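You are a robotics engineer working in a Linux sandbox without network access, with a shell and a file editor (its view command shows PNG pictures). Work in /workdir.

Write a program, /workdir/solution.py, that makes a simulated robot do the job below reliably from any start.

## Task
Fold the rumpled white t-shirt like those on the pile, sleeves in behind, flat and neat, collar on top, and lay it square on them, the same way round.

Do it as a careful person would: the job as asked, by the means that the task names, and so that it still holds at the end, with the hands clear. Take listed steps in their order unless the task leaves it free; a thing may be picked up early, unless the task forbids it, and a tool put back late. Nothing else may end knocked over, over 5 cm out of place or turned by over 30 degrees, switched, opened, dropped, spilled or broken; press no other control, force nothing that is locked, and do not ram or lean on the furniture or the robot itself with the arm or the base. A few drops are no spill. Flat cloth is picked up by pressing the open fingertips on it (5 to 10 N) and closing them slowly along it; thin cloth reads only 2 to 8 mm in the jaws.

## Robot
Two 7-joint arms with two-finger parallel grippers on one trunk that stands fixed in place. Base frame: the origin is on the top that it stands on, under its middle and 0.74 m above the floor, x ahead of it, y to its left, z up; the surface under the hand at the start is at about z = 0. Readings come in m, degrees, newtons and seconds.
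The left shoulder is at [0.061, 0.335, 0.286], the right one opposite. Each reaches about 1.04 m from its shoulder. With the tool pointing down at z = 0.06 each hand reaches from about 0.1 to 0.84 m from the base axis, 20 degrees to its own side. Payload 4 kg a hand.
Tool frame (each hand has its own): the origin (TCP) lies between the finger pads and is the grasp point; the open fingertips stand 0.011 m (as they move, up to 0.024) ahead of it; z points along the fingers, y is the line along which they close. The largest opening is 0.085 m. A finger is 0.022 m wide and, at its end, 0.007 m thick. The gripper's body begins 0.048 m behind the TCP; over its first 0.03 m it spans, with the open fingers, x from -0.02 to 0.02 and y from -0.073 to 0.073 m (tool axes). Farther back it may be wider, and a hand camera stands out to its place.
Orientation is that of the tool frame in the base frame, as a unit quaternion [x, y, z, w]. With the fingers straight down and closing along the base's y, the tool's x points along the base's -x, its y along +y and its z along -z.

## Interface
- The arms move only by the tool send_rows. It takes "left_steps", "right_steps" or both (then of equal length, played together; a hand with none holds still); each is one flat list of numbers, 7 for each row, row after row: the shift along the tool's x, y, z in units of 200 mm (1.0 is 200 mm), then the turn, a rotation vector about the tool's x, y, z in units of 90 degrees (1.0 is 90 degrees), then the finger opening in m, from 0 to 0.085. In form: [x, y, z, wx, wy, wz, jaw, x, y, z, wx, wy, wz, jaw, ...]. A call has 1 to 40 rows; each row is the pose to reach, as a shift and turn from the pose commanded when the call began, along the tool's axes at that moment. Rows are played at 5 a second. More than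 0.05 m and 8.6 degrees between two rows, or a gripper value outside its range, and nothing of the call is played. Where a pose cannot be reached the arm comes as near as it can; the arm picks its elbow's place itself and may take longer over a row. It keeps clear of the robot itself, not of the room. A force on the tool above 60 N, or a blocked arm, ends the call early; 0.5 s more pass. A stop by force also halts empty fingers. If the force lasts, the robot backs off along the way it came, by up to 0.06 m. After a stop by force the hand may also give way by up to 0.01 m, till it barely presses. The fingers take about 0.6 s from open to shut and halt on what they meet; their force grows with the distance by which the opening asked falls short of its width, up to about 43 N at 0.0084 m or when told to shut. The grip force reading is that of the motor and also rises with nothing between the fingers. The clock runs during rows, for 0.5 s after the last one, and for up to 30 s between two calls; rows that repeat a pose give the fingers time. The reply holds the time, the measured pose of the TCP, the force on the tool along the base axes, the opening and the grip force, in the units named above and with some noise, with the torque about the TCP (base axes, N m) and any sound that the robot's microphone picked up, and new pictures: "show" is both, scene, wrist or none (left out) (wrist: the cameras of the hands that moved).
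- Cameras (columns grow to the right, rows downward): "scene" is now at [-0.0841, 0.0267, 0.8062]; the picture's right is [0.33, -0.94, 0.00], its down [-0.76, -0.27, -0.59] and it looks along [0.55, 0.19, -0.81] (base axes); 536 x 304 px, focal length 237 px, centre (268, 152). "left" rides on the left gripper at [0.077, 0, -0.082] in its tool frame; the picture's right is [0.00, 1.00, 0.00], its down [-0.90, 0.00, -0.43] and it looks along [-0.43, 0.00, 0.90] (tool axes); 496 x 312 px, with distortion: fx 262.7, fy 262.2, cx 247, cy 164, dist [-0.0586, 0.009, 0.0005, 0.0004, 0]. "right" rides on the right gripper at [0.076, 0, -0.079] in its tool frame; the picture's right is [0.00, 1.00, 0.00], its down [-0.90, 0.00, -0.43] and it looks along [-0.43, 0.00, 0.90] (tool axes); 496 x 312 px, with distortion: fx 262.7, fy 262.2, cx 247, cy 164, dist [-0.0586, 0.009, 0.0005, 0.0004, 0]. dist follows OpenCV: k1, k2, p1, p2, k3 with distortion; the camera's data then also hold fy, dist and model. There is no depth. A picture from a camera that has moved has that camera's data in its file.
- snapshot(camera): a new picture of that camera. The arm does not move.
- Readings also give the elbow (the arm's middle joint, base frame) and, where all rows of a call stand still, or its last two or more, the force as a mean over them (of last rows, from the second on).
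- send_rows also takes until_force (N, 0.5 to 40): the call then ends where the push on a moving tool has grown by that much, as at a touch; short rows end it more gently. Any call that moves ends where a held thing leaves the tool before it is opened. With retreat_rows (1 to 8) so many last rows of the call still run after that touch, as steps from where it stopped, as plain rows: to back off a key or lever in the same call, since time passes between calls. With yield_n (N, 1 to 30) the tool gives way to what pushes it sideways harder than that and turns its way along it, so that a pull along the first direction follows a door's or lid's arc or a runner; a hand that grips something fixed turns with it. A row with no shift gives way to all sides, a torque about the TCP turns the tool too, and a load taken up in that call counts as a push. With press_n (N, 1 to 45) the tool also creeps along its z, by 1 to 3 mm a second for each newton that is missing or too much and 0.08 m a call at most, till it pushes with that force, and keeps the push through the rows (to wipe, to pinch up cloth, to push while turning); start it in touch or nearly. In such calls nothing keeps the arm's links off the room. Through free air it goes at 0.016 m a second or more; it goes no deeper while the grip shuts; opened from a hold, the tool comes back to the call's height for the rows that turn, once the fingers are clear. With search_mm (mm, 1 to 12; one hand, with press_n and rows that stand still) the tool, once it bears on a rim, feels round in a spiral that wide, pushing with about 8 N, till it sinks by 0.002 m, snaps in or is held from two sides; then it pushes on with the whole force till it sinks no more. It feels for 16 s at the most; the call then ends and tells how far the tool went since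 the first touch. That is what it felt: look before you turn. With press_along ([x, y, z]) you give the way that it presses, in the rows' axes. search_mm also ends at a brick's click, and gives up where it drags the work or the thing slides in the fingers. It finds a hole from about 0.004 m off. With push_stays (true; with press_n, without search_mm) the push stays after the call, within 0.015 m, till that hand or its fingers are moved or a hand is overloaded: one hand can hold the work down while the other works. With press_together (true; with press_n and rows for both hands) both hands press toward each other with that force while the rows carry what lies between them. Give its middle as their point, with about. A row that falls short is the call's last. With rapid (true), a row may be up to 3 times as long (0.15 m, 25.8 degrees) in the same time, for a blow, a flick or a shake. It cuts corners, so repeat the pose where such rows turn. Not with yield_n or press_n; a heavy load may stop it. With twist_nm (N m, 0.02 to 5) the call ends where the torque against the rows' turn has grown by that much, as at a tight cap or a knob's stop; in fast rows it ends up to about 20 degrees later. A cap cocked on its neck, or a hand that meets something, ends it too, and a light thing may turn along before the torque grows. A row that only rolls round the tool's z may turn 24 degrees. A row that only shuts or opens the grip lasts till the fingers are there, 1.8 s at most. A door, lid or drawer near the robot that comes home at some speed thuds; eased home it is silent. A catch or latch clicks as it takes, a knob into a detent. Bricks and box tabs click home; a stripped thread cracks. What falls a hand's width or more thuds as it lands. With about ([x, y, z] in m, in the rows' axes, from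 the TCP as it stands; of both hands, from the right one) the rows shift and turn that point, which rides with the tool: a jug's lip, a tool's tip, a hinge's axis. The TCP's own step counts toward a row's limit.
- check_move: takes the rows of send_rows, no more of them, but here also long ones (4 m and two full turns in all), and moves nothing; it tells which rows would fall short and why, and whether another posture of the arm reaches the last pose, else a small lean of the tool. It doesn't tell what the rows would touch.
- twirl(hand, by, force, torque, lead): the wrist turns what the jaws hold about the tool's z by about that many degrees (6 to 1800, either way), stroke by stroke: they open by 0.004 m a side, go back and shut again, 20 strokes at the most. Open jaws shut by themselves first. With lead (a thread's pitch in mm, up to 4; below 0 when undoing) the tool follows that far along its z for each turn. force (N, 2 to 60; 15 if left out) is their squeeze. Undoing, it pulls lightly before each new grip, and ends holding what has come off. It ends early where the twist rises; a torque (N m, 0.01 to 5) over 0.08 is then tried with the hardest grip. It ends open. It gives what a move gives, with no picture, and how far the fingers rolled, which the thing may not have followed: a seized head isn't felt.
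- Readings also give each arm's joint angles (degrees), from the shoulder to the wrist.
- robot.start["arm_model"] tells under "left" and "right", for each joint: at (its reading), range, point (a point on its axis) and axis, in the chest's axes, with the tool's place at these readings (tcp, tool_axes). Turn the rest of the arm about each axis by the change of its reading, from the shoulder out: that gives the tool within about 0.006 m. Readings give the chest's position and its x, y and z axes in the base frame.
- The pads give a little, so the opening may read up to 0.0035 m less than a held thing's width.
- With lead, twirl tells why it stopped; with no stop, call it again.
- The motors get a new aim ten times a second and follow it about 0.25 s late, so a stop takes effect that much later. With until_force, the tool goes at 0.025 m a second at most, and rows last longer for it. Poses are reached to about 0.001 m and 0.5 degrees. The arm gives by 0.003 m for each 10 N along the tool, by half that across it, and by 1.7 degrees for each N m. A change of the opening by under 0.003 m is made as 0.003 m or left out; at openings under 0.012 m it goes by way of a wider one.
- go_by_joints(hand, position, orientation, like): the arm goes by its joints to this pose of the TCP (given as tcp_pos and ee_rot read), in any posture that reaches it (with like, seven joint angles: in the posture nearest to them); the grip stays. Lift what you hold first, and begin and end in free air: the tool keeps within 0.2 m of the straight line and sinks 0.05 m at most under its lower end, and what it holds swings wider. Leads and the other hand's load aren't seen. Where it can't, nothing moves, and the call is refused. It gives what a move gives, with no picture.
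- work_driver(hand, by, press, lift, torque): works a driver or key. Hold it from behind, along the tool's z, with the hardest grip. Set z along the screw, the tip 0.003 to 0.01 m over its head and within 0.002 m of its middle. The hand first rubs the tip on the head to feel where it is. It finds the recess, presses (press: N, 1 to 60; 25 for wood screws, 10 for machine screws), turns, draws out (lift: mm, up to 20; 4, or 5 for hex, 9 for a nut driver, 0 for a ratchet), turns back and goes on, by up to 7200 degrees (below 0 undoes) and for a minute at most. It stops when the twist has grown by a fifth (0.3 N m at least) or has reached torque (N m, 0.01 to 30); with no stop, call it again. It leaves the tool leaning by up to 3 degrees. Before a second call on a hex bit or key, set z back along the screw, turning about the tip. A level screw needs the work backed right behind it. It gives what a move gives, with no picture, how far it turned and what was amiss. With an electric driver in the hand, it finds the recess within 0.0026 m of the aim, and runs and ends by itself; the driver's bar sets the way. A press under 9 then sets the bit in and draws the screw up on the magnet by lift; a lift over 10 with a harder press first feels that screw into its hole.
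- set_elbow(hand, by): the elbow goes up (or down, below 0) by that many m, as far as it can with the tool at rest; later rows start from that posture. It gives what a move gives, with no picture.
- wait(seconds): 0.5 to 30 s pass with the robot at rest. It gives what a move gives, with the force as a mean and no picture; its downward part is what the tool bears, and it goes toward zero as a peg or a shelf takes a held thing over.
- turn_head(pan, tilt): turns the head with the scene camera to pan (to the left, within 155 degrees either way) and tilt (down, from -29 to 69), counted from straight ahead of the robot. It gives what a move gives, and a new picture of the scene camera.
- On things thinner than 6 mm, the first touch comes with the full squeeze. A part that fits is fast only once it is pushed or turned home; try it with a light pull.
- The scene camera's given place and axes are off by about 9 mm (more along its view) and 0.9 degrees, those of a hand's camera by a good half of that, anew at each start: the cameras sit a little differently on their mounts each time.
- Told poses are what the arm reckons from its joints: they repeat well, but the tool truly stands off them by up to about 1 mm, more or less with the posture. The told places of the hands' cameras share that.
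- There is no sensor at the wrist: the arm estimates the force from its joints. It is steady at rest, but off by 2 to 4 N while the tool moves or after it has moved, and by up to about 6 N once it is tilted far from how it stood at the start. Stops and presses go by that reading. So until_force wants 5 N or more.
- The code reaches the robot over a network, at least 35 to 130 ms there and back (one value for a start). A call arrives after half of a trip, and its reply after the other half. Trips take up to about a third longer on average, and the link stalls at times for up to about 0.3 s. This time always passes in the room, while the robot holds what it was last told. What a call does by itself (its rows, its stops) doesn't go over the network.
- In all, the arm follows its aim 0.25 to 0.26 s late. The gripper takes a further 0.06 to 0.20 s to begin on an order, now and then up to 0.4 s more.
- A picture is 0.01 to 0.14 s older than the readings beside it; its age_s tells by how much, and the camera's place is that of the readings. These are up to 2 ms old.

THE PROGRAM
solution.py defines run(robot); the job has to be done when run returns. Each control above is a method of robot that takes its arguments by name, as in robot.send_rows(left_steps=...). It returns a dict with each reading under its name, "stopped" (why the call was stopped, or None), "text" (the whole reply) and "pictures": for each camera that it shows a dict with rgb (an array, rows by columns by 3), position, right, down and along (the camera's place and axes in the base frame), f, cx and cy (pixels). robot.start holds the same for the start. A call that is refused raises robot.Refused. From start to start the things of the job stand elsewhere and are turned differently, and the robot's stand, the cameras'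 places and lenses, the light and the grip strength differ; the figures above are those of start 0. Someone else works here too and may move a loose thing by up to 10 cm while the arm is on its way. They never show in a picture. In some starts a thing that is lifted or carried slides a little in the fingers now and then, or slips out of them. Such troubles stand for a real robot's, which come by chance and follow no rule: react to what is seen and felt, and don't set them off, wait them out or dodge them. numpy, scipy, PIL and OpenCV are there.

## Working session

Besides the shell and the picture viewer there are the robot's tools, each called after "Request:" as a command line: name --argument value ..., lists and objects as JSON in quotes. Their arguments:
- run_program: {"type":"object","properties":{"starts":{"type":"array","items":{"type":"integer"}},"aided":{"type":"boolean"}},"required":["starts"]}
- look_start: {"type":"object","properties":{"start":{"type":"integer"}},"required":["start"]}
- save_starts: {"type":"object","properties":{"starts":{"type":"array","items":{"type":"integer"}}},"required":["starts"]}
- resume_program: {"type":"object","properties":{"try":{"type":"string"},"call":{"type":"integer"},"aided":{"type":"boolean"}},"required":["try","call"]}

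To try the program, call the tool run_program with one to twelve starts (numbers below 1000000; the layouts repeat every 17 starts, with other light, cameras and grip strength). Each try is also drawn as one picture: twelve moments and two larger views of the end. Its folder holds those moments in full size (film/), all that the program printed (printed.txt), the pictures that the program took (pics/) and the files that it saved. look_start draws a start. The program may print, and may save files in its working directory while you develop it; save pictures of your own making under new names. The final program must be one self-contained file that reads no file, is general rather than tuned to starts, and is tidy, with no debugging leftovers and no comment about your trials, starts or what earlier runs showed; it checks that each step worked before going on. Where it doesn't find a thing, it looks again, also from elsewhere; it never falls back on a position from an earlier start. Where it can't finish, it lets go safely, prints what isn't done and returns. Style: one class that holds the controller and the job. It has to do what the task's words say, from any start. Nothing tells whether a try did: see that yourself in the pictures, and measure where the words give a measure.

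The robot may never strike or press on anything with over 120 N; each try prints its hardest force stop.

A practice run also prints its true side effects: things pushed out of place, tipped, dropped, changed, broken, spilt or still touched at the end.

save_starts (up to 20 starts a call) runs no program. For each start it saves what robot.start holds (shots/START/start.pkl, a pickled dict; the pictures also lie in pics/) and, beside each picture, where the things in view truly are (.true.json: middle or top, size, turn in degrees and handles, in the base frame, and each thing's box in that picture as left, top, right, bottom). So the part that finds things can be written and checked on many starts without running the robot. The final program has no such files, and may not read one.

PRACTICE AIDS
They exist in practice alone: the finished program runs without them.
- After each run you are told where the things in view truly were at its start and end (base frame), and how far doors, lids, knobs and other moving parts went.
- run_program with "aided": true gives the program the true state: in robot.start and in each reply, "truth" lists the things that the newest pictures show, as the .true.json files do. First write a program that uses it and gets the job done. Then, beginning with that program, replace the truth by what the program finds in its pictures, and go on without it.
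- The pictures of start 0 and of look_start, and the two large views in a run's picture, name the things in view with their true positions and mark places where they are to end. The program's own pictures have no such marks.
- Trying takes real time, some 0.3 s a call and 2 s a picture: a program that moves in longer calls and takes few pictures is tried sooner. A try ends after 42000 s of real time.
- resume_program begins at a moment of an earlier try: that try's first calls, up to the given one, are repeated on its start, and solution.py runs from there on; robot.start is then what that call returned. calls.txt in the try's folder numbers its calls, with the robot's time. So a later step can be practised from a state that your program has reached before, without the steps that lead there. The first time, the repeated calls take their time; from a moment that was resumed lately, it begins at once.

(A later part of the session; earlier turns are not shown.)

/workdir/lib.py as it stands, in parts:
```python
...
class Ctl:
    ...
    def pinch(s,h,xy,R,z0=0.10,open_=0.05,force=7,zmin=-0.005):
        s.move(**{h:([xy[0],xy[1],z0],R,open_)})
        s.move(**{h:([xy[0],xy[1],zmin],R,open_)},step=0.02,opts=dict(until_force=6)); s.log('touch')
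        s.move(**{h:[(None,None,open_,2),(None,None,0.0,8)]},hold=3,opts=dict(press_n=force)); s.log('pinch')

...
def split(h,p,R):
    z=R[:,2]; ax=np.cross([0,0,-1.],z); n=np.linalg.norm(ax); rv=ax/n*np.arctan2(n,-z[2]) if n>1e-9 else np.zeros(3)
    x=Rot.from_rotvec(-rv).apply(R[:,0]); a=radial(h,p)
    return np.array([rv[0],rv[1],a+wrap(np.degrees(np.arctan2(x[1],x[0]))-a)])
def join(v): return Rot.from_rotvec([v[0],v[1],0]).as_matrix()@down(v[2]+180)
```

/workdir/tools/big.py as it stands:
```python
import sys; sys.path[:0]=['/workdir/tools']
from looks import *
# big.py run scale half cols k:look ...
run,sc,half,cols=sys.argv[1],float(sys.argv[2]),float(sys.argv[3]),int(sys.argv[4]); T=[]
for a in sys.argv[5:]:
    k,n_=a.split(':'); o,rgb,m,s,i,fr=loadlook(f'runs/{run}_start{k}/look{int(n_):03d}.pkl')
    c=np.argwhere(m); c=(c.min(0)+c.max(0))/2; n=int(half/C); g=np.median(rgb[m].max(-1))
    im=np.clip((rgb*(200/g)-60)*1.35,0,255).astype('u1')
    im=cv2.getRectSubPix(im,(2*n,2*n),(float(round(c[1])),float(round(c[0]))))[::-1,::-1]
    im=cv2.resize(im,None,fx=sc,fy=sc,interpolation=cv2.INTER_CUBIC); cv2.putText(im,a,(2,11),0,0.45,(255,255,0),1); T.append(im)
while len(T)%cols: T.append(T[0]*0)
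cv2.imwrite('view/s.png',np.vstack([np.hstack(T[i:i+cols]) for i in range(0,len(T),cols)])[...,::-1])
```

View /workdir/view/s.png

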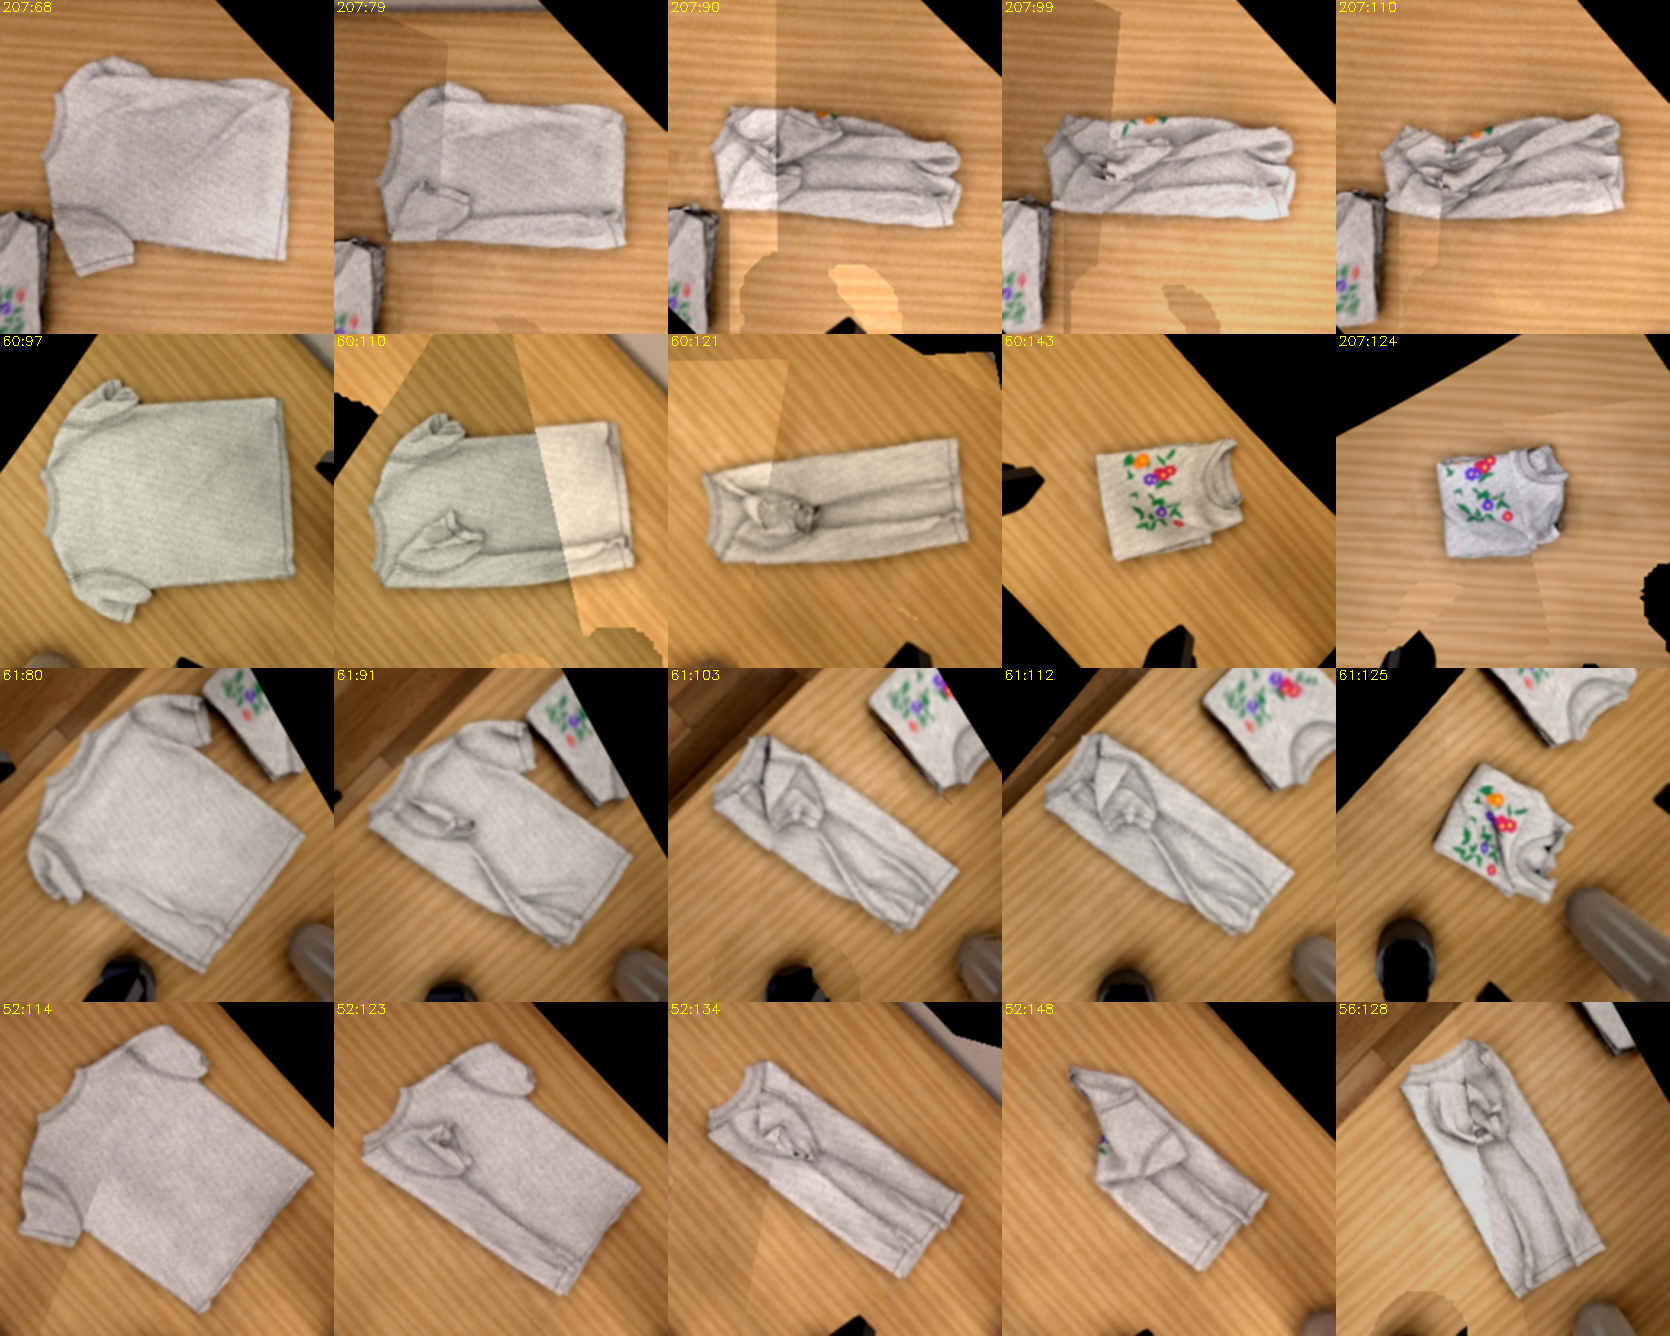

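```bash
cd /workdir && for k in 34 35 43 45 36 47 49 46; do echo -n "$k: "; python - <<E
import re,glob
log=open('runs/014_start$k/log.txt').read().split('\nLOOK ')[1:]
print([f[-7:-4]+':'+(re.search(r'HANDLE (\w+)',l) or [0,'-'])[1][:4] for f,l in zip(sorted(glob.glob('runs/014_start$k/look*.pkl')),log)][-6:])
E
done; for k in 60 207 61; do grep -A14 'HANDLE stack' runs/017_start$k/log.txt | grep -v audit | tail -12 | cut -c1-150; done; grep -B4 -A8 'STOP' runs/017_start52/log.txt | cut -c1-220; grep 'HANDLE fold' runs/017_start{52,207,61}/log.txt | cut -c1-200; python - <<'E'
import re
t=0
for m in re.finditer(r'^\[(\d+)\] t=\S+ real=(\d+)',open('/workdir/runs/017_start60/log.txt').read(),re.M):
    t+=int(m[2])
    if int(m[1]) in (24,54,70,84,97,110,121,134,143,150): print(m[1],t//60,end='; ')
E
```

```text
34: ['055:lay_', '070:lay_', '083:lay_', '097:lay_', '110:fold', '118:fold']
35: ['089:lay_', '106:fold', '117:fold', '125:fold', '134:-', '140:stac']
43: ['074:lay_', '089:fold', '100:fold', '109:fold', '119:-', '126:stac']
45: ['071:lay_', '081:lay_', '090:fold', '103:fold', '113:fold', '122:draw']
36: ['053:lay_', '068:lay_', '078:lay_', '090:fold', '102:fold', '112:fold']
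47: ['048:open', '061:draw', '076:open', '087:lay_', '105:fold', '114:fold']
49: ['076:open', '090:lay_', '101:draw', '110:open', '119:lay_', '130:lay_']
46: ['071:lay_', '083:fold', '091:fold', '100:fold', '116:draw', '127:draw']
[145] t=411.1 real=5 1 move<approach<handle<stack
     l [0.376, 0.065, 0.126] F[-0.7, -1.9, 0.9] w0.0304 g0.0 q[41, 27, 1, 108, -1, 44, -47]
[147] t=413.7 real=166 10 move<go<pinch<handle
     l [0.376, 0.066, 0.029] F[-1.5, -0.4, 5.0] w0.0036 g44.0 q[41, 39, 2, 113, -2, 29, -46]
[148] t=422.5 real=365 40 move<handle<stack<run
     l [0.514, 0.625, 0.147] F[-0.1, -1.7, -1.0] w0.0296 g0.0 q[-25, 40, 14, 80, -11, 62, -9]
[149] t=423.4 real=4 1 move<handle<stack<run
     l [0.514, 0.626, 0.181] F[-1.5, -2.0, 0.4] w0.0296 g0.1 q[-25, 38, 15, 78, -10, 66, -10]
[150] t=425.5 real=6 go_by_joints travel<watch<inspect<run
     l [0.551, 0.54, 0.318] F[-0.1, -1.6, 0.5] w0.0296 g0.0 q[-23, 18, 1, 86, 0, 57, 1]
[151] t=426.6 real=4 1 move<watch<inspect<run
     l [0.551, 0.541, 0.317] F[-0.1, -1.0, 0.2] w0.0852 g0.1 q[-23, 18, 1, 86, -1, 57, 1]
     l [0.384, -0.095, 0.125] F[2.8, 0.7, 1.2] w0.03 g0.1 q[40, 42, -22, 82, 17, 59, 108]
[126] t=381.2 real=5 go_by_joints travel<approach<handle<stack
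     r [0.408, -0.422, 0.3] F[-0.1, 0.0, -0.8] w0.0853 g0.0 q[-13, 8, 3, 99, -1, 73, 1]
[127] t=382.0 real=3 1 move<approach<handle<stack
     l [0.384, -0.096, 0.124] F[2.0, 0.5, 0.1] w0.03 g0.0 q[40, 43, -22, 82, 17, 59, 108]
[129] t=384.7 real=106 10 move<go<pinch<handle
     l [0.386, -0.095, 0.03] F[2.5, 2.1, 4.6] w0.002 g43.6 q[41, 50, -19, 87, 21, 46, 105]
[130] t=392.6 real=404 35 move<handle<stack<run
     l [0.143, 0.24, 0.184] F[1.3, 1.1, -2.1] w0.0304 g0.0 q[18, 12, -33, 131, 4, 67, 36]
[131] t=395.5 real=9 go_by_joints travel<watch<inspect<run
     l [0.332, 0.191, 0.346] F[0.0, -0.3, 0.4] w0.0304 g0.1 q[20, 4, -8, 96, 0, 86, 0] UNLIKE [27, 3, 0, 96, 0, 86, 0]
[132] t=396.7 real=5 1 move<watch<inspect<run
     l [0.513, 0.117, 0.3] F[-1.1, 1.4, -0.5] w0.0853 g0.0 q[25, 27, 0, 73, 0, 80, 0]
[127] t=407.3 real=13 go_by_joints travel<approach<handle<stack
     r [0.241, -0.108, 0.125] F[-1.0, 1.4, 0.7] w0.0853 g0.1 q[51, 15, 0, 130, 0, 35, -79]
[128] t=408.6 real=6 1 move<approach<handle<stack
     r [0.242, -0.109, 0.125] F[0.8, 1.6, -0.6] w0.0424 g0.1 q[50, 15, 0, 131, -1, 34, -78]
[130] t=411.3 real=153 10 move<go<pinch<handle
     r [0.244, -0.107, 0.032] F[2.8, 4.6, 7.7] w0.0049 g10.2 q[33, 33, -10, 133, -13, 18, -57]
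[131] t=418.0 real=553 29 move<handle<stack<run
     r [0.553, -0.197, 0.164] F[0.0, 1.1, -0.8] w0.0421 g0.0 q[24, 35, 15, 86, -10, 60, -55]
[132] t=422.2 real=12 go_by_joints travel<watch<inspect<run
     r [0.491, -0.253, 0.325] F[-0.4, 0.2, -1.1] w0.0421 g0.0 q[11, 10, 1, 93, 0, 66, 0]
BUDGET
     r [0.426, 0.19, 0.125] F[1.4, -1.1, -0.7] w0.0304 g0.0 q[63, 63, -1, 38, 19, 89, 58]
[140] t=404.4 real=148 10 move<go<pinch<handle
     l [0.523, 0.115, 0.029] F[1.6, 1.0, 4.5] w0.0012 g6.3 q[16, 54, -19, 80, 19, 59, -4]
     r [0.427, 0.189, 0.029] F[3.0, 0.9, 3.0] w0.002 g6.1 q[57, 64, -5, 53, 15, 69, 58]
[141] t=408.7 real=205 24 move<handle<fold<fold_in_half STOP=stopped in row 19 (right hand): the held thing left the tool; the commanded pose is now the measured one
     l [0.324, -0.16, 0.147] F[-1.0, 0.1, -0.4] w0.0012 g6.1 q[50, 44, -22, 74, 16, 65, -37]
     r [0.225, -0.088, 0.147] F[2.3, 0.1, -0.4] w0.0 g0.1 q[77, 25, -2, 117, 26, 61, 28]
   !! stopped in row 19 (right hand): the held thing left the tool; the commanded pose is now the measured one
trying again: a move ended early: stopped in row 19 (right hand): the held thing left the tool; the commanded pose is now the measured one
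[142] t=413.6 real=161 21 move<let_go<recovering<fold_in_half
     l [0.522, 0.115, 0.048] F[-0.6, -1.5, 0.7] w0.0012 g6.7 q[16, 52, -18, 80, 18, 62, -3]
     r [0.426, 0.19, 0.05] F[0.3, 0.5, -0.2] w0.0 g0.1 q[58, 62, -4, 52, 14, 71, 59]
[143] t=415.4 real=66 3 move<let_go<recovering<fold_in_half
runs/017_start52/log.txt:HANDLE fold cost 2.6 total 2.6 {'right': ['(0.153,-0.056)', 10, '(0.218,-0.105)', 0, 10], 'left': ['(0.269,0.213)', 21, '(0.446,0.079)', 0, 0]}
runs/017_start52/log.txt:HANDLE fold cost 0.3 total 0.3 {'right': ['(0.358,-0.216)', 0, '(0.305,-0.178)', 0, 10], 'left': ['(0.564,-0.020)', 0, '(0.419,0.082)', 0, 0]}
runs/017_start52/log.txt:HANDLE fold cost 3.9 total 5.3 {'left': ['(0.522,0.115)', 10, '(0.283,-0.215)', 0, 10], 'right': ['(0.426,0.189)', 10, '(0.185,-0.143)', 0, 21]}
runs/017_start207/log.txt:HANDLE fold cost 0.6 total 0.6 {'right': ['(0.303,-0.225)', 10, '(0.380,-0.227)', 0, 0], 'left': ['(0.277,0.073)', 0, '(0.421,0.070)', 0, 0]}
runs/017_start207/log.txt:HANDLE fold cost 0.0 total 0.0 {'right': ['(0.547,-0.236)', 0, '(0.476,-0.234)', 0, 0], 'left': ['(0.588,0.036)', 0, '(0.452,0.040)', 0, 0]}
runs/017_start207/log.txt:HANDLE fold cost 0.0 total 0.0 {'left': ['(0.495,0.026)', 0, '(0.463,0.029)', 0, 0]}
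runs/017_start207/log.txt:HANDLE fold cost 0.0 total 0.0 {'left': ['(0.478,0.028)', 0, '(0.446,0.029)', 0, 0]}
runs/017_start207/log.txt:HANDLE fold cost 2.5 total 2.5 {'right': ['(0.436,0.108)', 21, '(0.457,-0.260)', 0, 10], 'left': ['(0.336,0.095)', 10, '(0.356,-0.265)', 0, 10]}
runs/017_start61/log.txt:HANDLE fold cost 2.6 total 2.2 {'left': ['(0.070,-0.113)', 0, '(0.123,-0.155)', 0, 9], 'right': ['(0.191,0.123)', 21, '(0.324,0.019)', 0, 0]}
runs/017_start61/log.txt:HANDLE fold cost 1.7 total 1.7 {'right': ['(0.272,-0.270)', 21, '(0.218,-0.232)', 0, 21], 'left': ['(0.473,-0.090)', 0, '(0.319,0.019)', 0, 0]}
runs/017_start61/log.txt:HANDLE fold cost 7.2 total 7.2 {'right': ['(0.432,0.050)', 10, '(0.212,-0.274)', 0, 32], 'left': ['(0.343,0.120)', 10, '(0.118,-0.211)', 0, 10]}
runs/017_start61/log.txt:HANDLE fold cost 9.3 total 10.1 {'left': ['(0.425,0.036)', 0, '(0.198,-0.280)', 0, 10], 'right': ['(0.339,0.115)', 21, '(0.104,-0.213)', 0, 32]}
24 2; 54 27; 70 36; 84 45; 97 55; 110 61; 121 70; 134 79; 143 79; 150 89; 
```

```bash
cd /workdir && cat > tools/grips.py <<'E'
import re,glob,sys
for d in sorted(glob.glob(f'runs/{sys.argv[1]}_*')):
    out=[]
    for m in re.finditer(r'^\[\d+\] \S+ \S+ (\d+) move<go<pinch.*((?:\n     [lr] .*)*)',open(d+'/log.txt').read(),re.M):
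        if int(m[1])>4: out.append('/'.join(f'{h}{float(w)*1e3:.1f}:{float(g):.0f}' for h,w,g in re.findall(r'     ([lr]) .* w(\S+) g(\S+)',m[2])))
    print(d[5:],' '.join(out))
E
python tools/grips.py 017; python tools/grips.py 014; python tools/big.py 014 1.3 0.28 6 34:110 34:118 35:117 35:125 43:100 43:109 45:103 45:113 36:90 36:102 36:112 47:105 47:114 46:83 46:91 46:100 35:140 43:126
```

```text
017_start207 l2.4:44 l3.2:8/r2.8:44 l3.6:15/r2.4:6 l2.0:44/r3.2:44 l2.8:17/r2.4:44 l3.6:13/r3.2:44 l2.4:44 l0.0:35 l1.5:44 l4.1:44/r2.8:11 l2.0:44
017_start51 l2.1:36 l1.7:40 l5.7:6 l4.0:40 l3.6:40 l2.3:40
017_start52 l3.5:38 l5.5:5 l1.6:37/r3.9:38 l3.5:38/r3.9:13 l2.3:38/r2.3:37 l2.0:38/r3.1:38 l3.1:38/r3.5:10 l1.2:6/r2.0:6 l2.3:16 l2.3:38 l3.9:9/r3.9:14
017_start53 l3.4:13 l2.3:36 l1.9:36/r2.7:9 l4.6:36/r6.5:6 l1.9:36/r3.0:36 l4.2:10/r1.9:36 l3.4:35/r4.2:8 l1.9:36/r3.0:13 l3.4:11/r4.2:36
017_start55 r2.6:32 r2.9:7 l2.6:9/r3.2:8 l3.5:7/r3.5:9 r2.6:32 l2.9:9/r3.2:32 l3.8:9/r3.8:32 l1.9:31/r3.5:32 l3.8:8/r3.2:5 l4.5:32/r3.8:10
017_start56 r2.3:36 r3.6:10 l3.2:35/r2.9:5 l3.6:14/r2.0:36 l4.3:11/r2.3:35 l3.6:9/r2.3:36 l3.6:8/r3.2:35 l2.9:12/r3.2:9 l2.0:36/r2.0:36 l2.0:14 l2.9:7/r3.2:11
017_start57 l3.6:19 l3.9:20/r3.9:7 l3.6:5/r3.9:6 l5.1:4/r3.6:20 l2.7:19/r3.9:7 l4.8:20/r3.6:20 l4.5:6/r3.6:20 l3.3:3/r4.8:6
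017_start58 l4.7:8 l3.6:26/r3.2:26 l3.2:25 l2.5:26/r3.2:7 l2.5:25 l3.2:4 l2.5:26/r2.5:6 l4.7:26/r2.2:26 l2.9:4/r2.2:25 l3.6:7/r4.0:5
017_start59 r2.5:41 r4.7:13 l3.2:42/r4.4:42 l3.2:42/r2.9:42 l3.2:11/r2.5:6 l2.1:42/r2.1:42 l4.0:9/r4.0:13 r2.1:42 l4.0:6/r2.5:42 l4.0:42/r3.2:10
017_start60 l0.0:36 l0.0:34 l0.0:35 l2.4:44 l4.0:14/r4.0:44 l2.8:6/r2.4:44 l2.8:7/r2.0:44 l2.0:44/r2.4:44 l4.0:15/r2.8:44 l3.2:11/r3.6:44 l3.6:44
017_start61 r2.4:34 r2.7:13 l2.4:14/r3.5:9 l2.4:12/r3.2:35 l2.7:35/r4.1:13 l3.5:9/r4.3:11 l2.7:5/r2.7:35 l2.4:7/r1.9:35 r4.9:10
017_start64 l4.7:3 l3.9:6
014_start34 l2.3:30 l4.4:34 l5.3:34/r3.6:33 l2.7:9/r2.7:34 l3.6:8/r3.2:12 l3.2:31/r3.2:31 l4.0:34/r4.4:34 l2.7:21/r2.3:21 l3.6:11/r3.2:34
014_start35 r2.8:31 l3.5:8 l2.8:11/r3.5:11 l3.8:31/r3.5:7 l3.2:31/r3.5:8 l3.2:20/r3.5:9 l3.2:9/r3.2:20 l3.2:19/r3.5:27 l2.1:29/r3.2:30
014_start36 l2.4:37 l4.4:24 l3.6:12/r2.4:38 l0.0:10/r2.4:38 l2.7:38 l2.7:31/r4.1:9 l2.7:38/r3.6:13 l2.0:38/r3.2:9 l3.2:38 l4.1:12/r4.4:10
014_start37 r3.1:22 r3.1:22 l3.7:7/r4.1:6 l3.1:4/r3.7:21 l3.1:20/r2.7:6 l2.4:12/r2.0:22 r4.1:22 l4.8:7 l3.7:21/r4.1:22 l4.1:6/r3.7:22 l2.7:22
014_start38 r2.4:36 l3.6:12/r3.6:14 l3.6:36/r2.0:33
014_start39 r2.3:31 r3.2:28 l2.8:30/r2.1:5 l3.2:30/r3.9:30 l3.9:31/r3.9:31 l29.9:0/r29.7:0 l2.3:10/r2.8:31 l2.1:30/r2.8:31 r3.2:31 r3.9:9
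014_start42 r2.4:38 l3.1:12/r3.6:36
014_start43 l2.8:25 l3.6:7 l3.6:5/r3.2:25 l4.3:25/r3.2:25 l4.8:24/r4.1:10 l3.6:25/r4.1:6 l3.6:24/r3.2:6 l4.3:8/r3.6:25 l3.2:25/r3.6:25 l3.6:25
014_start45 l4.1:7 l4.1:22 l3.2:6/r4.9:22 l4.3:22/r3.5:22 l4.1:22/r4.1:8 l3.5:22/r3.2:22 l4.1:22/r7.5:3 l3.5:6/r2.3:22 l3.2:9/r2.9:4 l4.1:22
014_start46 r4.1:11 r6.5:5 l2.4:5/r4.1:31 r4.1:12 l4.1:31/r4.1:7 l4.1:10/r3.5:30 l2.4:14/r3.5:30 l3.5:7/r3.5:11 l4.1:8/r4.1:31 r4.3:26
014_start47 l4.0:7 l3.5:6 l2.9:3/r3.5:7 l2.4:18 l4.5:9/r3.5:7 l3.2:26/r3.5:10 l3.5:5/r3.5:8 l3.2:26/r2.4:22
014_start49 l3.4:10 l3.0:4 l4.2:26/r2.7:5 l2.3:26 l3.0:17/r3.0:26 l2.7:19/r4.2:9 l3.4:8 l1.9:26/r4.6:26 l4.2:16/r4.6:8
```

View /workdir/view/s.png

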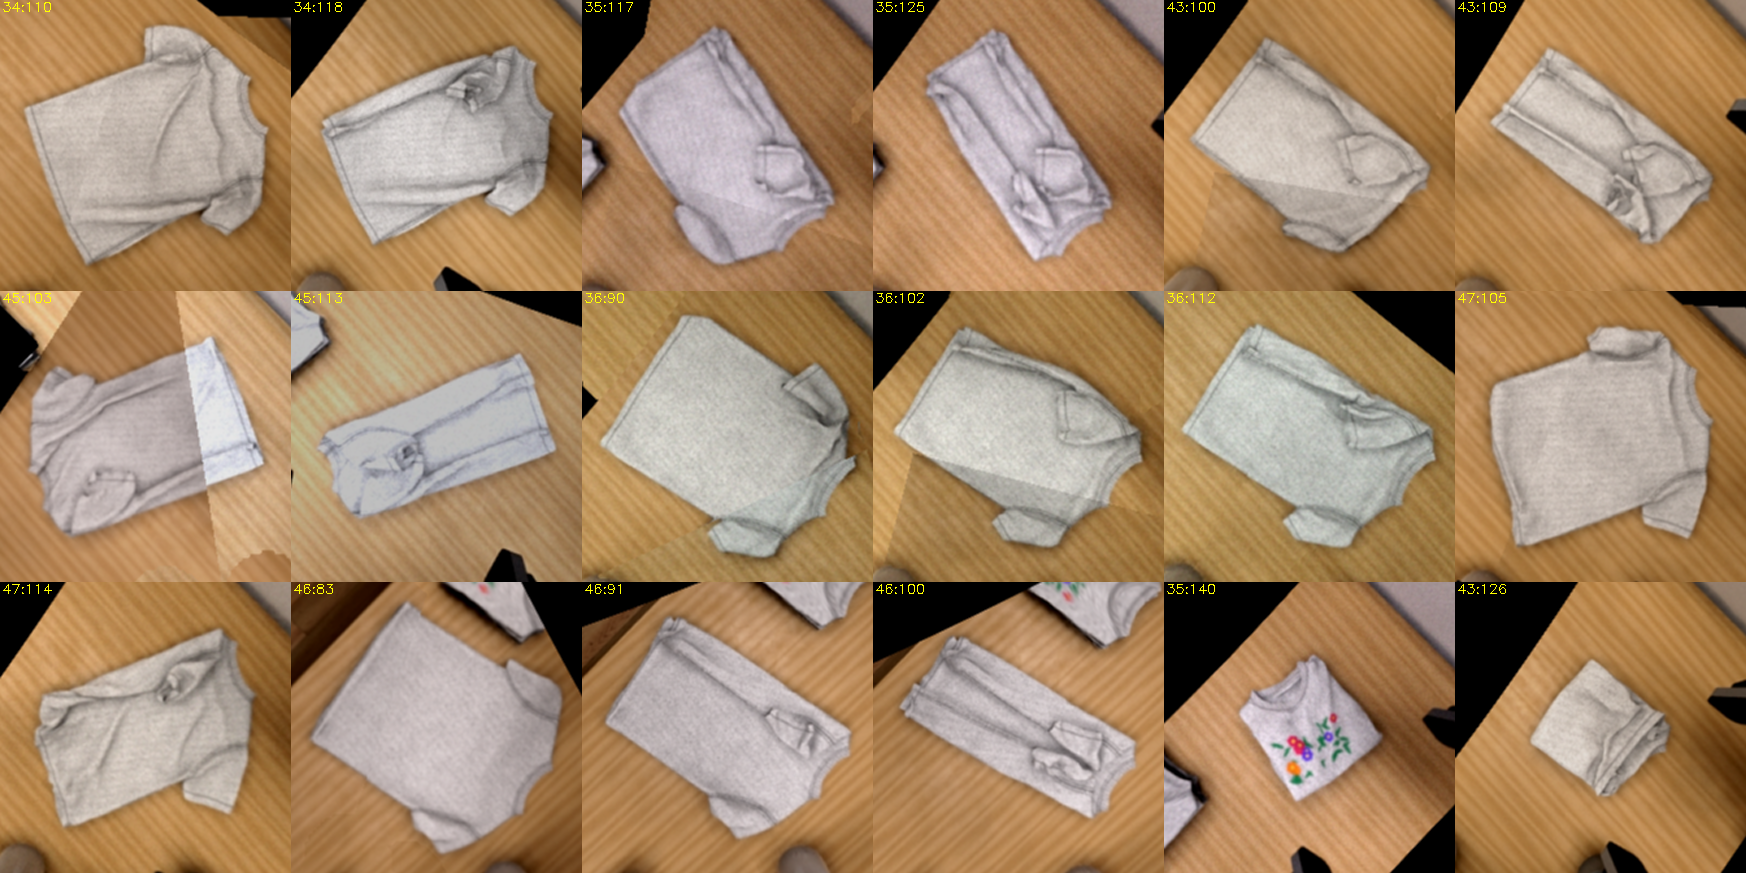

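```bash
cd /workdir && sed -n '/    def pinch(self/,/    def handle/p' old_job2.py; grep -h -A2 'pinch<handle' runs/014_start46/log.txt | grep -v '^--' | grep -v audit | cut -c1-110 | head -40
```

```text
    def pinch(self, choice, gap, opening):
        """Presses the open fingertips on the cloth and closes the outer finger toward the inner one."""
        empty = {hand: (poses[1], inward) for hand, poses, inward in zip(choice.hands, choice.poses, choice.inward)}

        def go(hands, *stages):
            self.move({hand: [self.pinching(*empty[hand], share * opening, gap + above) for share, above in stages]
                       for hand in hands})

        for _ in range(3):
            go(empty, (1, 0.02), (1, 0.005), (1, 0), (1, 0), (0.75, 0), (0.5, 0), (0.25, 0), (0, 0), (0, 0), (0, 0))
            weak = [hand for hand in empty if self.holds(hand) and self.now[hand + "_grip_force"] < 14]
            if weak:
                go(weak, *[(0, 0.002)] * 3)
            empty = {hand: (changed(p, 0.005 * inward), inward) for hand, (p, inward) in empty.items()
                     if not self.holds(hand)}
            if not empty:
                return
            go(empty, (0, 0.02), (1, 0.02))
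            gap -= 0.001
        raise Mishap("the cloth was not caught")

    def handle(self, choice, bite=BITE, gap=0.0005, opening=0.03, sweep=0.0):
[26] t=63.7 real=93 11 move<go<pinch<handle
     r [0.428, -0.303, 0.026] F[1.6, 0.2, 3.1] w0.0041 g10.8 q[3, 36, -1, 121, 2, 23, 46]
[27] t=64.8 real=56 3 move<go<pinch<handle
     r [0.426, -0.303, 0.026] F[1.1, 1.2, 2.2] w0.0041 g11.4 q[3, 36, -1, 121, 2, 23, 46]
[28] t=73.8 real=293 40 move<handle<draw_out<spread_out
[33] t=91.3 real=74 11 move<go<pinch<handle
     r [0.392, -0.154, 0.03] F[1.2, 4.2, 12.6] w0.0065 g4.6 q[28, 36, 0, 121, 0, 23, 125]
[34] t=92.5 real=62 3 move<go<pinch<handle
     r [0.39, -0.156, 0.03] F[3.2, 4.4, 19.3] w0.0065 g4.4 q[27, 36, 0, 121, 0, 23, 125]
[35] t=101.4 real=290 40 move<handle<draw_out<spread_out
[41] t=119.4 real=101 11 move<go<pinch<handle
     l [0.365, -0.156, 0.026] F[1.6, 1.5, 4.9] w0.0024 g5.1 q[58, 53, 0, 78, 0, 49, -44]
     r [0.333, -0.506, 0.029] F[-0.4, -2.6, 7.6] w0.0041 g30.8 q[-33, 33, 0, 130, -1, 17, 36]
[42] t=120.6 real=76 3 move<go<pinch<handle
     l [0.365, -0.155, 0.027] F[1.9, 0.2, 3.9] w0.0024 g4.5 q[58, 52, 0, 78, 0, 49, -44]
[43] t=128.1 real=390 32 move<handle<open_up<spread_out
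[52] t=151.7 real=102 11 move<go<pinch<handle
     r [0.284, -0.26, 0.027] F[2.0, 1.6, 2.9] w0.0041 g11.9 q[16, 33, 0, 135, 0, 22, -1]
[53] t=152.8 real=59 3 move<go<pinch<handle
     r [0.284, -0.261, 0.028] F[2.1, 0.5, -0.2] w0.0035 g11.8 q[16, 33, -1, 135, 0, 23, -1]
[54] t=162.0 real=310 40 move<handle<draw_out<spread_out
[62] t=187.4 real=113 11 move<go<pinch<handle
     l [0.148, 0.043, 0.028] F[-1.4, 3.2, 9.4] w0.0041 g30.7 q[73, 32, 0, 134, -2, 14, -120]
     r [0.453, -0.249, 0.028] F[3.1, -2.4, 6.2] w0.0041 g7.0 q[11, 38, 0, 116, 1, 26, 37]
[63] t=188.6 real=49 3 move<go<pinch<handle
     r [0.451, -0.248, 0.028] F[5.2, -2.4, 8.9] w0.0041 g7.3 q[11, 38, -1, 116, 1, 26, 37]
[64] t=196.1 real=191 32 move<handle<open_up<spread_out
[75] t=235.9 real=78 11 move<go<pinch<handle
     l [0.299, 0.062, 0.026] F[2.1, 3.3, 6.6] w0.0041 g9.5 q[49, 35, 1, 123, 0, 21, -11]
     r [0.509, -0.107, 0.026] F[1.5, 1.9, 2.7] w0.0035 g30.5 q[26, 46, 0, 95, -1, 39, -62]
[76] t=237.1 real=51 3 move<go<pinch<handle
     l [0.299, 0.062, 0.026] F[2.1, 1.7, 5.0] w0.0041 g9.2 q[48, 36, 0, 123, 0, 21, -11]
[87] t=272.9 real=87 12 move<go<pinch<handle
     l [0.57, -0.146, 0.027] F[1.8, -0.6, 3.0] w0.0024 g14.0 q[46, 70, 9, 38, -9, 72, 85]
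     r [0.445, -0.386, 0.029] F[3.2, -3.1, 7.6] w0.0035 g29.7 q[-9, 37, -1, 118, 2, 25, 62]
[95] t=300.0 real=71 11 move<go<pinch<handle
     l [0.355, 0.005, 0.026] F[-0.5, 1.5, 5.4] w0.0035 g7.2 q[46, 41, -2, 108, 3, 31, 73]
     r [0.161, -0.214, 0.03] F[-2.1, 0.2, 11.7] w0.0035 g10.9 q[39, 37, -17, 139, 22, 29, -20]
[96] t=301.2 real=41 3 move<go<pinch<handle
     l [0.356, 0.006, 0.026] F[-1.4, 0.4, 6.5] w0.0035 g7.5 q[46, 41, -3, 108, 3, 32, 74]
```

```bash
cd /workdir && for k in 56 57 61 58; do echo == $k; grep -E '^(edges|pile)' runs/017_start$k/log.txt | tail -2 | cut -c1-110; grep -E '^(flat m0.[89]|laid by|HANDLE lay)' runs/017_start$k/log.txt | cut -c1-190; done; grep -B12 -A6 'too near a wall' runs/017_start55/log.txt | cut -c1-190; grep -A1 CHECK runs/017_start61/log.txt | cut -c1-400
```

```text
== 56
pile (0.655,-0.371) -143 0.218x0.183 top 0.040 fill 0.93 [([0.649, -0.372, 0.031], 128.0), ([0.64, -0.377, 0.0
pile (0.655,-0.370) -141 0.220x0.185 top 0.037 fill 0.93 [([0.649, -0.372, 0.031], 128.0), ([0.64, -0.377, 0.0
laid by shoulders drag 0.065 cost 5.2 best folding place cost 17.32
HANDLE lay_face_down cost 5.2 total 29.3 {'left': ['(0.480,-0.077)', 0, '(0.411,0.037)', 30, 0], 'right': ['(0.480,-0.327)', 0, '(0.540,-0.186)', 30, 0]}
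flat m0.89 e7.9 ple0.0 cor2.1 end2.6 pla2.7 (0.153,-0.242) 24
laid by shoulders drag 0.065 cost 5.4 best folding place cost 17.32
HANDLE lay_face_down cost 5.4 total 29.9 {'left': ['(0.413,0.023)', 0, '(0.411,0.037)', 1, 0], 'right': ['(0.534,-0.196)', 0, '(0.540,-0.186)', 1, 0]}
flat m0.94 e4.9 ple0.0 cor0.0 end0.0 pla1.5 (0.150,-0.257) 30
laid by shoulders drag 0.065 cost 5.6 best folding place cost 17.32
HANDLE lay_face_down cost 5.6 total 30.1 {'left': ['(0.398,0.031)', 0, '(0.411,0.037)', -1, 0], 'right': ['(0.529,-0.181)', 0, '(0.540,-0.186)', -1, 0]}
flat m0.94 e5.1 ple0.1 cor0.0 end0.0 pla1.5 (0.155,-0.253) 29
laid by shoulders drag 0.065 cost 5.5 best folding place cost 17.32
HANDLE lay_face_down cost 5.5 total 30.0 {'left': ['(0.407,0.029)', 0, '(0.411,0.037)', 0, 0], 'right': ['(0.530,-0.188)', 0, '(0.540,-0.186)', 0, 0]}
flat m0.94 e4.6 ple0.1 cor0.0 end0.0 pla1.4 (0.156,-0.257) 28
== 57
edges [(45, 0.944, False), (135, 0.37, False), (-135, 0.795, True), (-45, 0.435, True)]
edges [(45, 0.944, False), (135, 0.37, False), (-135, 0.795, True), (-45, 0.435, True)]
laid by shoulders drag 0.065 cost 10.2 best folding place cost 21.02
HANDLE lay_face_down cost 10.2 total 43.8 {'right': ['(0.275,0.270)', 10, '(0.154,0.239)', -11, 21], 'left': ['(0.525,0.255)', 0, '(0.404,0.172)', -11, 0]}
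flat m0.92 e5.7 ple0.0 cor0.0 end0.0 pla2.2 (0.165,-0.151) 73
laid by shoulders drag 0.065 cost 11.7 best folding place cost 21.02
HANDLE lay_face_down cost 11.7 total 45.6 {'right': ['(0.155,0.233)', 21, '(0.154,0.239)', 1, 21], 'left': ['(0.395,0.161)', 10, '(0.404,0.172)', 1, 0]}
flat m0.94 e4.5 ple0.0 cor0.0 end0.0 pla1.2 (0.188,-0.153) 75
laid by hem drag 0.065 cost 9.7 best folding place cost 21.02
HANDLE lay_face_down cost 9.7 total 45.1 {'left': ['(0.064,-0.093)', 0, '(0.106,-0.027)', 0, 10], 'right': ['(0.326,-0.159)', 9, '(0.374,-0.099)', 0, 10]}
flat m0.93 e4.6 ple0.0 cor0.0 end0.0 pla3.5 (0.233,-0.078) 74
laid by shoulders drag 0.065 cost 9.3 best folding place cost 21.02
HANDLE lay_face_down cost 9.3 total 43.0 {'right': ['(0.213,0.304)', 10, '(0.209,0.264)', -6, 10], 'left': ['(0.454,0.237)', 0, '(0.447,0.165)', -6, 0]}
flat m0.94 e4.6 ple0.0 cor0.0 end0.0 pla2.3 (0.187,-0.128) 68
laid by hem drag 0.065 cost 11.6 best folding place cost 21.02
HANDLE lay_face_down cost 11.6 total 39.4 {'right': ['(0.073,-0.051)', 10, '(0.398,-0.036)', 74, 0], 'left': ['(0.323,-0.154)', 10, '(0.568,0.184)', 74, 0]}
flat m0.92 e6.5 ple0.0 cor0.0 end0.0 pla46.1 (0.499,0.070) 143
laid by shoulders drag 0.065 cost 11.2 best folding place cost 21.02
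HANDLE lay_face_down cost 11.2 total 36.8 {'right': ['(0.130,0.191)', 0, '(0.154,0.239)', -68, 21], 'left': ['(0.280,0.392)', 21, '(0.404,0.172)', -68, 0]}
== 61
edges [(46, 0.363, False), (136, 1.08, True), (-134, 0.445, True), (-44, 0.698, False)]
pile (0.491,-0.253) -138 0.222x0.187 top 0.025 fill 0.92 [([0.482, -0.257, 0.031], 132.0), ([0.475, -0.264, 0.
flat m0.89 e8.0 shainf (0.577,0.035) -173
laid by shoulders drag 0.065 cost 7.6 best folding place cost 20.66
HANDLE lay_face_down cost 7.6 total 38.0 {'right': ['(0.239,-0.133)', 10, '(0.215,0.153)', -134, 0], 'left': ['(0.210,0.115)', 0, '(0.419,-0.004)', -134, 9]}
flat m0.94 e5.3 ple0.2 cor0.1 end0.3 pla2.0 (0.088,-0.199) 49
laid by shoulders drag 0.065 cost 5.9 best folding place cost 20.66
HANDLE lay_face_down cost 5.9 total 33.3 {'right': ['(0.219,0.145)', 0, '(0.259,0.138)', 1, 0], 'left': ['(0.415,-0.011)', 10, '(0.464,-0.019)', 1, 0]}
flat m0.96 e4.1 ple0.6 cor0.1 end0.2 pla0.5 (0.142,-0.213) 52
== 58
edges [(45, 1.033, False), (135, 0.361, False), (-135, 0.71, True), (-45, 0.439, True)]
edges [(45, 1.033, False), (135, 0.361, False), (-135, 0.71, True), (-45, 0.419, True)]
laid by shoulders drag 0.065 cost 7.8 best folding place cost 12.06
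HANDLE lay_face_down cost 7.8 total 34.6 {'left': ['(0.537,0.167)', 0, '(0.487,0.186)', -26, 0], 'right': ['(0.287,0.183)', 0, '(0.264,0.315)', -26, 10]}
flat m0.86 e10.9 shainf (0.215,-0.068) 70
laid by shoulders drag 0.13 cost 2.5 best folding place cost 12.06
HANDLE lay_face_down cost 2.5 total 21.7 {'right': ['(0.218,0.302)', 10, '(0.087,0.135)', -27, 10], 'left': ['(0.457,0.228)', 0, '(0.270,-0.048)', -27, 10]}
flat m0.86 e8.9 shainf (0.418,0.326) -121
laid by shoulders drag 0.13 cost 7.3 best folding place cost 12.06
HANDLE lay_face_down cost 7.3 total 26.1 {'left': ['(0.363,-0.016)', 10, '(0.270,-0.048)', -17, 10], 'right': ['(0.140,0.098)', 0, '(0.087,0.135)', -17, 10]}
     l [0.212, 0.104, 0.026] F[-2.5, -1.4, 7.9] w0.0035 g6.9 q[57, 31, 2, 139, -6, 10, -152]
     r [0.255, -0.143, 0.027] F[-2.0, 0.1, 6.9] w0.0035 g8.6 q[67, 34, 20, 134, -9, 20, 61]
   audit ['handle', 'spread_out', 'run']: left 0.4@0 right 18.5@24 clash 0.3@45 of 46
[59] t=187.0 real=108 10 move<handle<spread_out<run
     l [0.358, 0.089, 0.429] F[-1.1, -0.1, 1.1] w0.0032 g6.5 q[42, 10, 3, 73, 0, 97, -101]
     r [0.237, -0.131, 0.43] F[2.4, -0.4, -1.4] w0.0032 g8.0 q[77, 3, 31, 83, -1, 108, 17]
[60] t=190.0 real=84 12 move<handle<spread_out<run
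     l [0.293, -0.296, 0.416] F[-0.4, 2.2, 1.5] w0.0029 g5.1 q[64, 33, -12, 48, 8, 74, -62]
     r [0.062, -0.242, 0.416] F[0.1, 0.0, -1.1] w0.0032 g7.0 q[77, -21, -7, 104, 0, 110, -94]
[61] t=190.9 real=26 2 move<handle<spread_out<run
     l [0.272, -0.358, 0.41] F[-1.1, 0.7, 1.3] w0.0029 g4.8 q[68, 38, -13, 42, 10, 71, -54]
     r [0.045, -0.254, 0.409] F[0.7, -1.0, -1.6] w0.0032 g8.3 q[72, -24, -14, 106, -1, 110, -108]
trying again: an arm would come too near a wall
   audit ['let_go', 'recovering', 'spread_out']: left 1.7@24 right 19.0@0 clash 0.0@0 of 25
[62] t=196.6 real=174 25 move<let_go<recovering<spread_out
     l [0.21, 0.103, 0.049] F[0.1, -0.5, 1.5] w0.0026 g4.0 q[58, 27, 2, 138, -4, 15, -153]
     r [0.255, -0.142, 0.05] F[0.6, -0.3, 1.0] w0.0032 g7.6 q[69, 30, 22, 133, -7, 25, 60]
   audit ['let_go', 'recovering', 'spread_out']: left 1.5@0 right 0.0@0 clash 0.0@0 of 3
[63] t=198.3 real=70 3 move<let_go<recovering<spread_out
  CHECK left hand would fall short: row 11 (row 11: the arm would meet the robot's body; short by 0.007 m and 2.0 degrees; another posture of the arm reaches the last pose)
trying again: the arms would fall short
```

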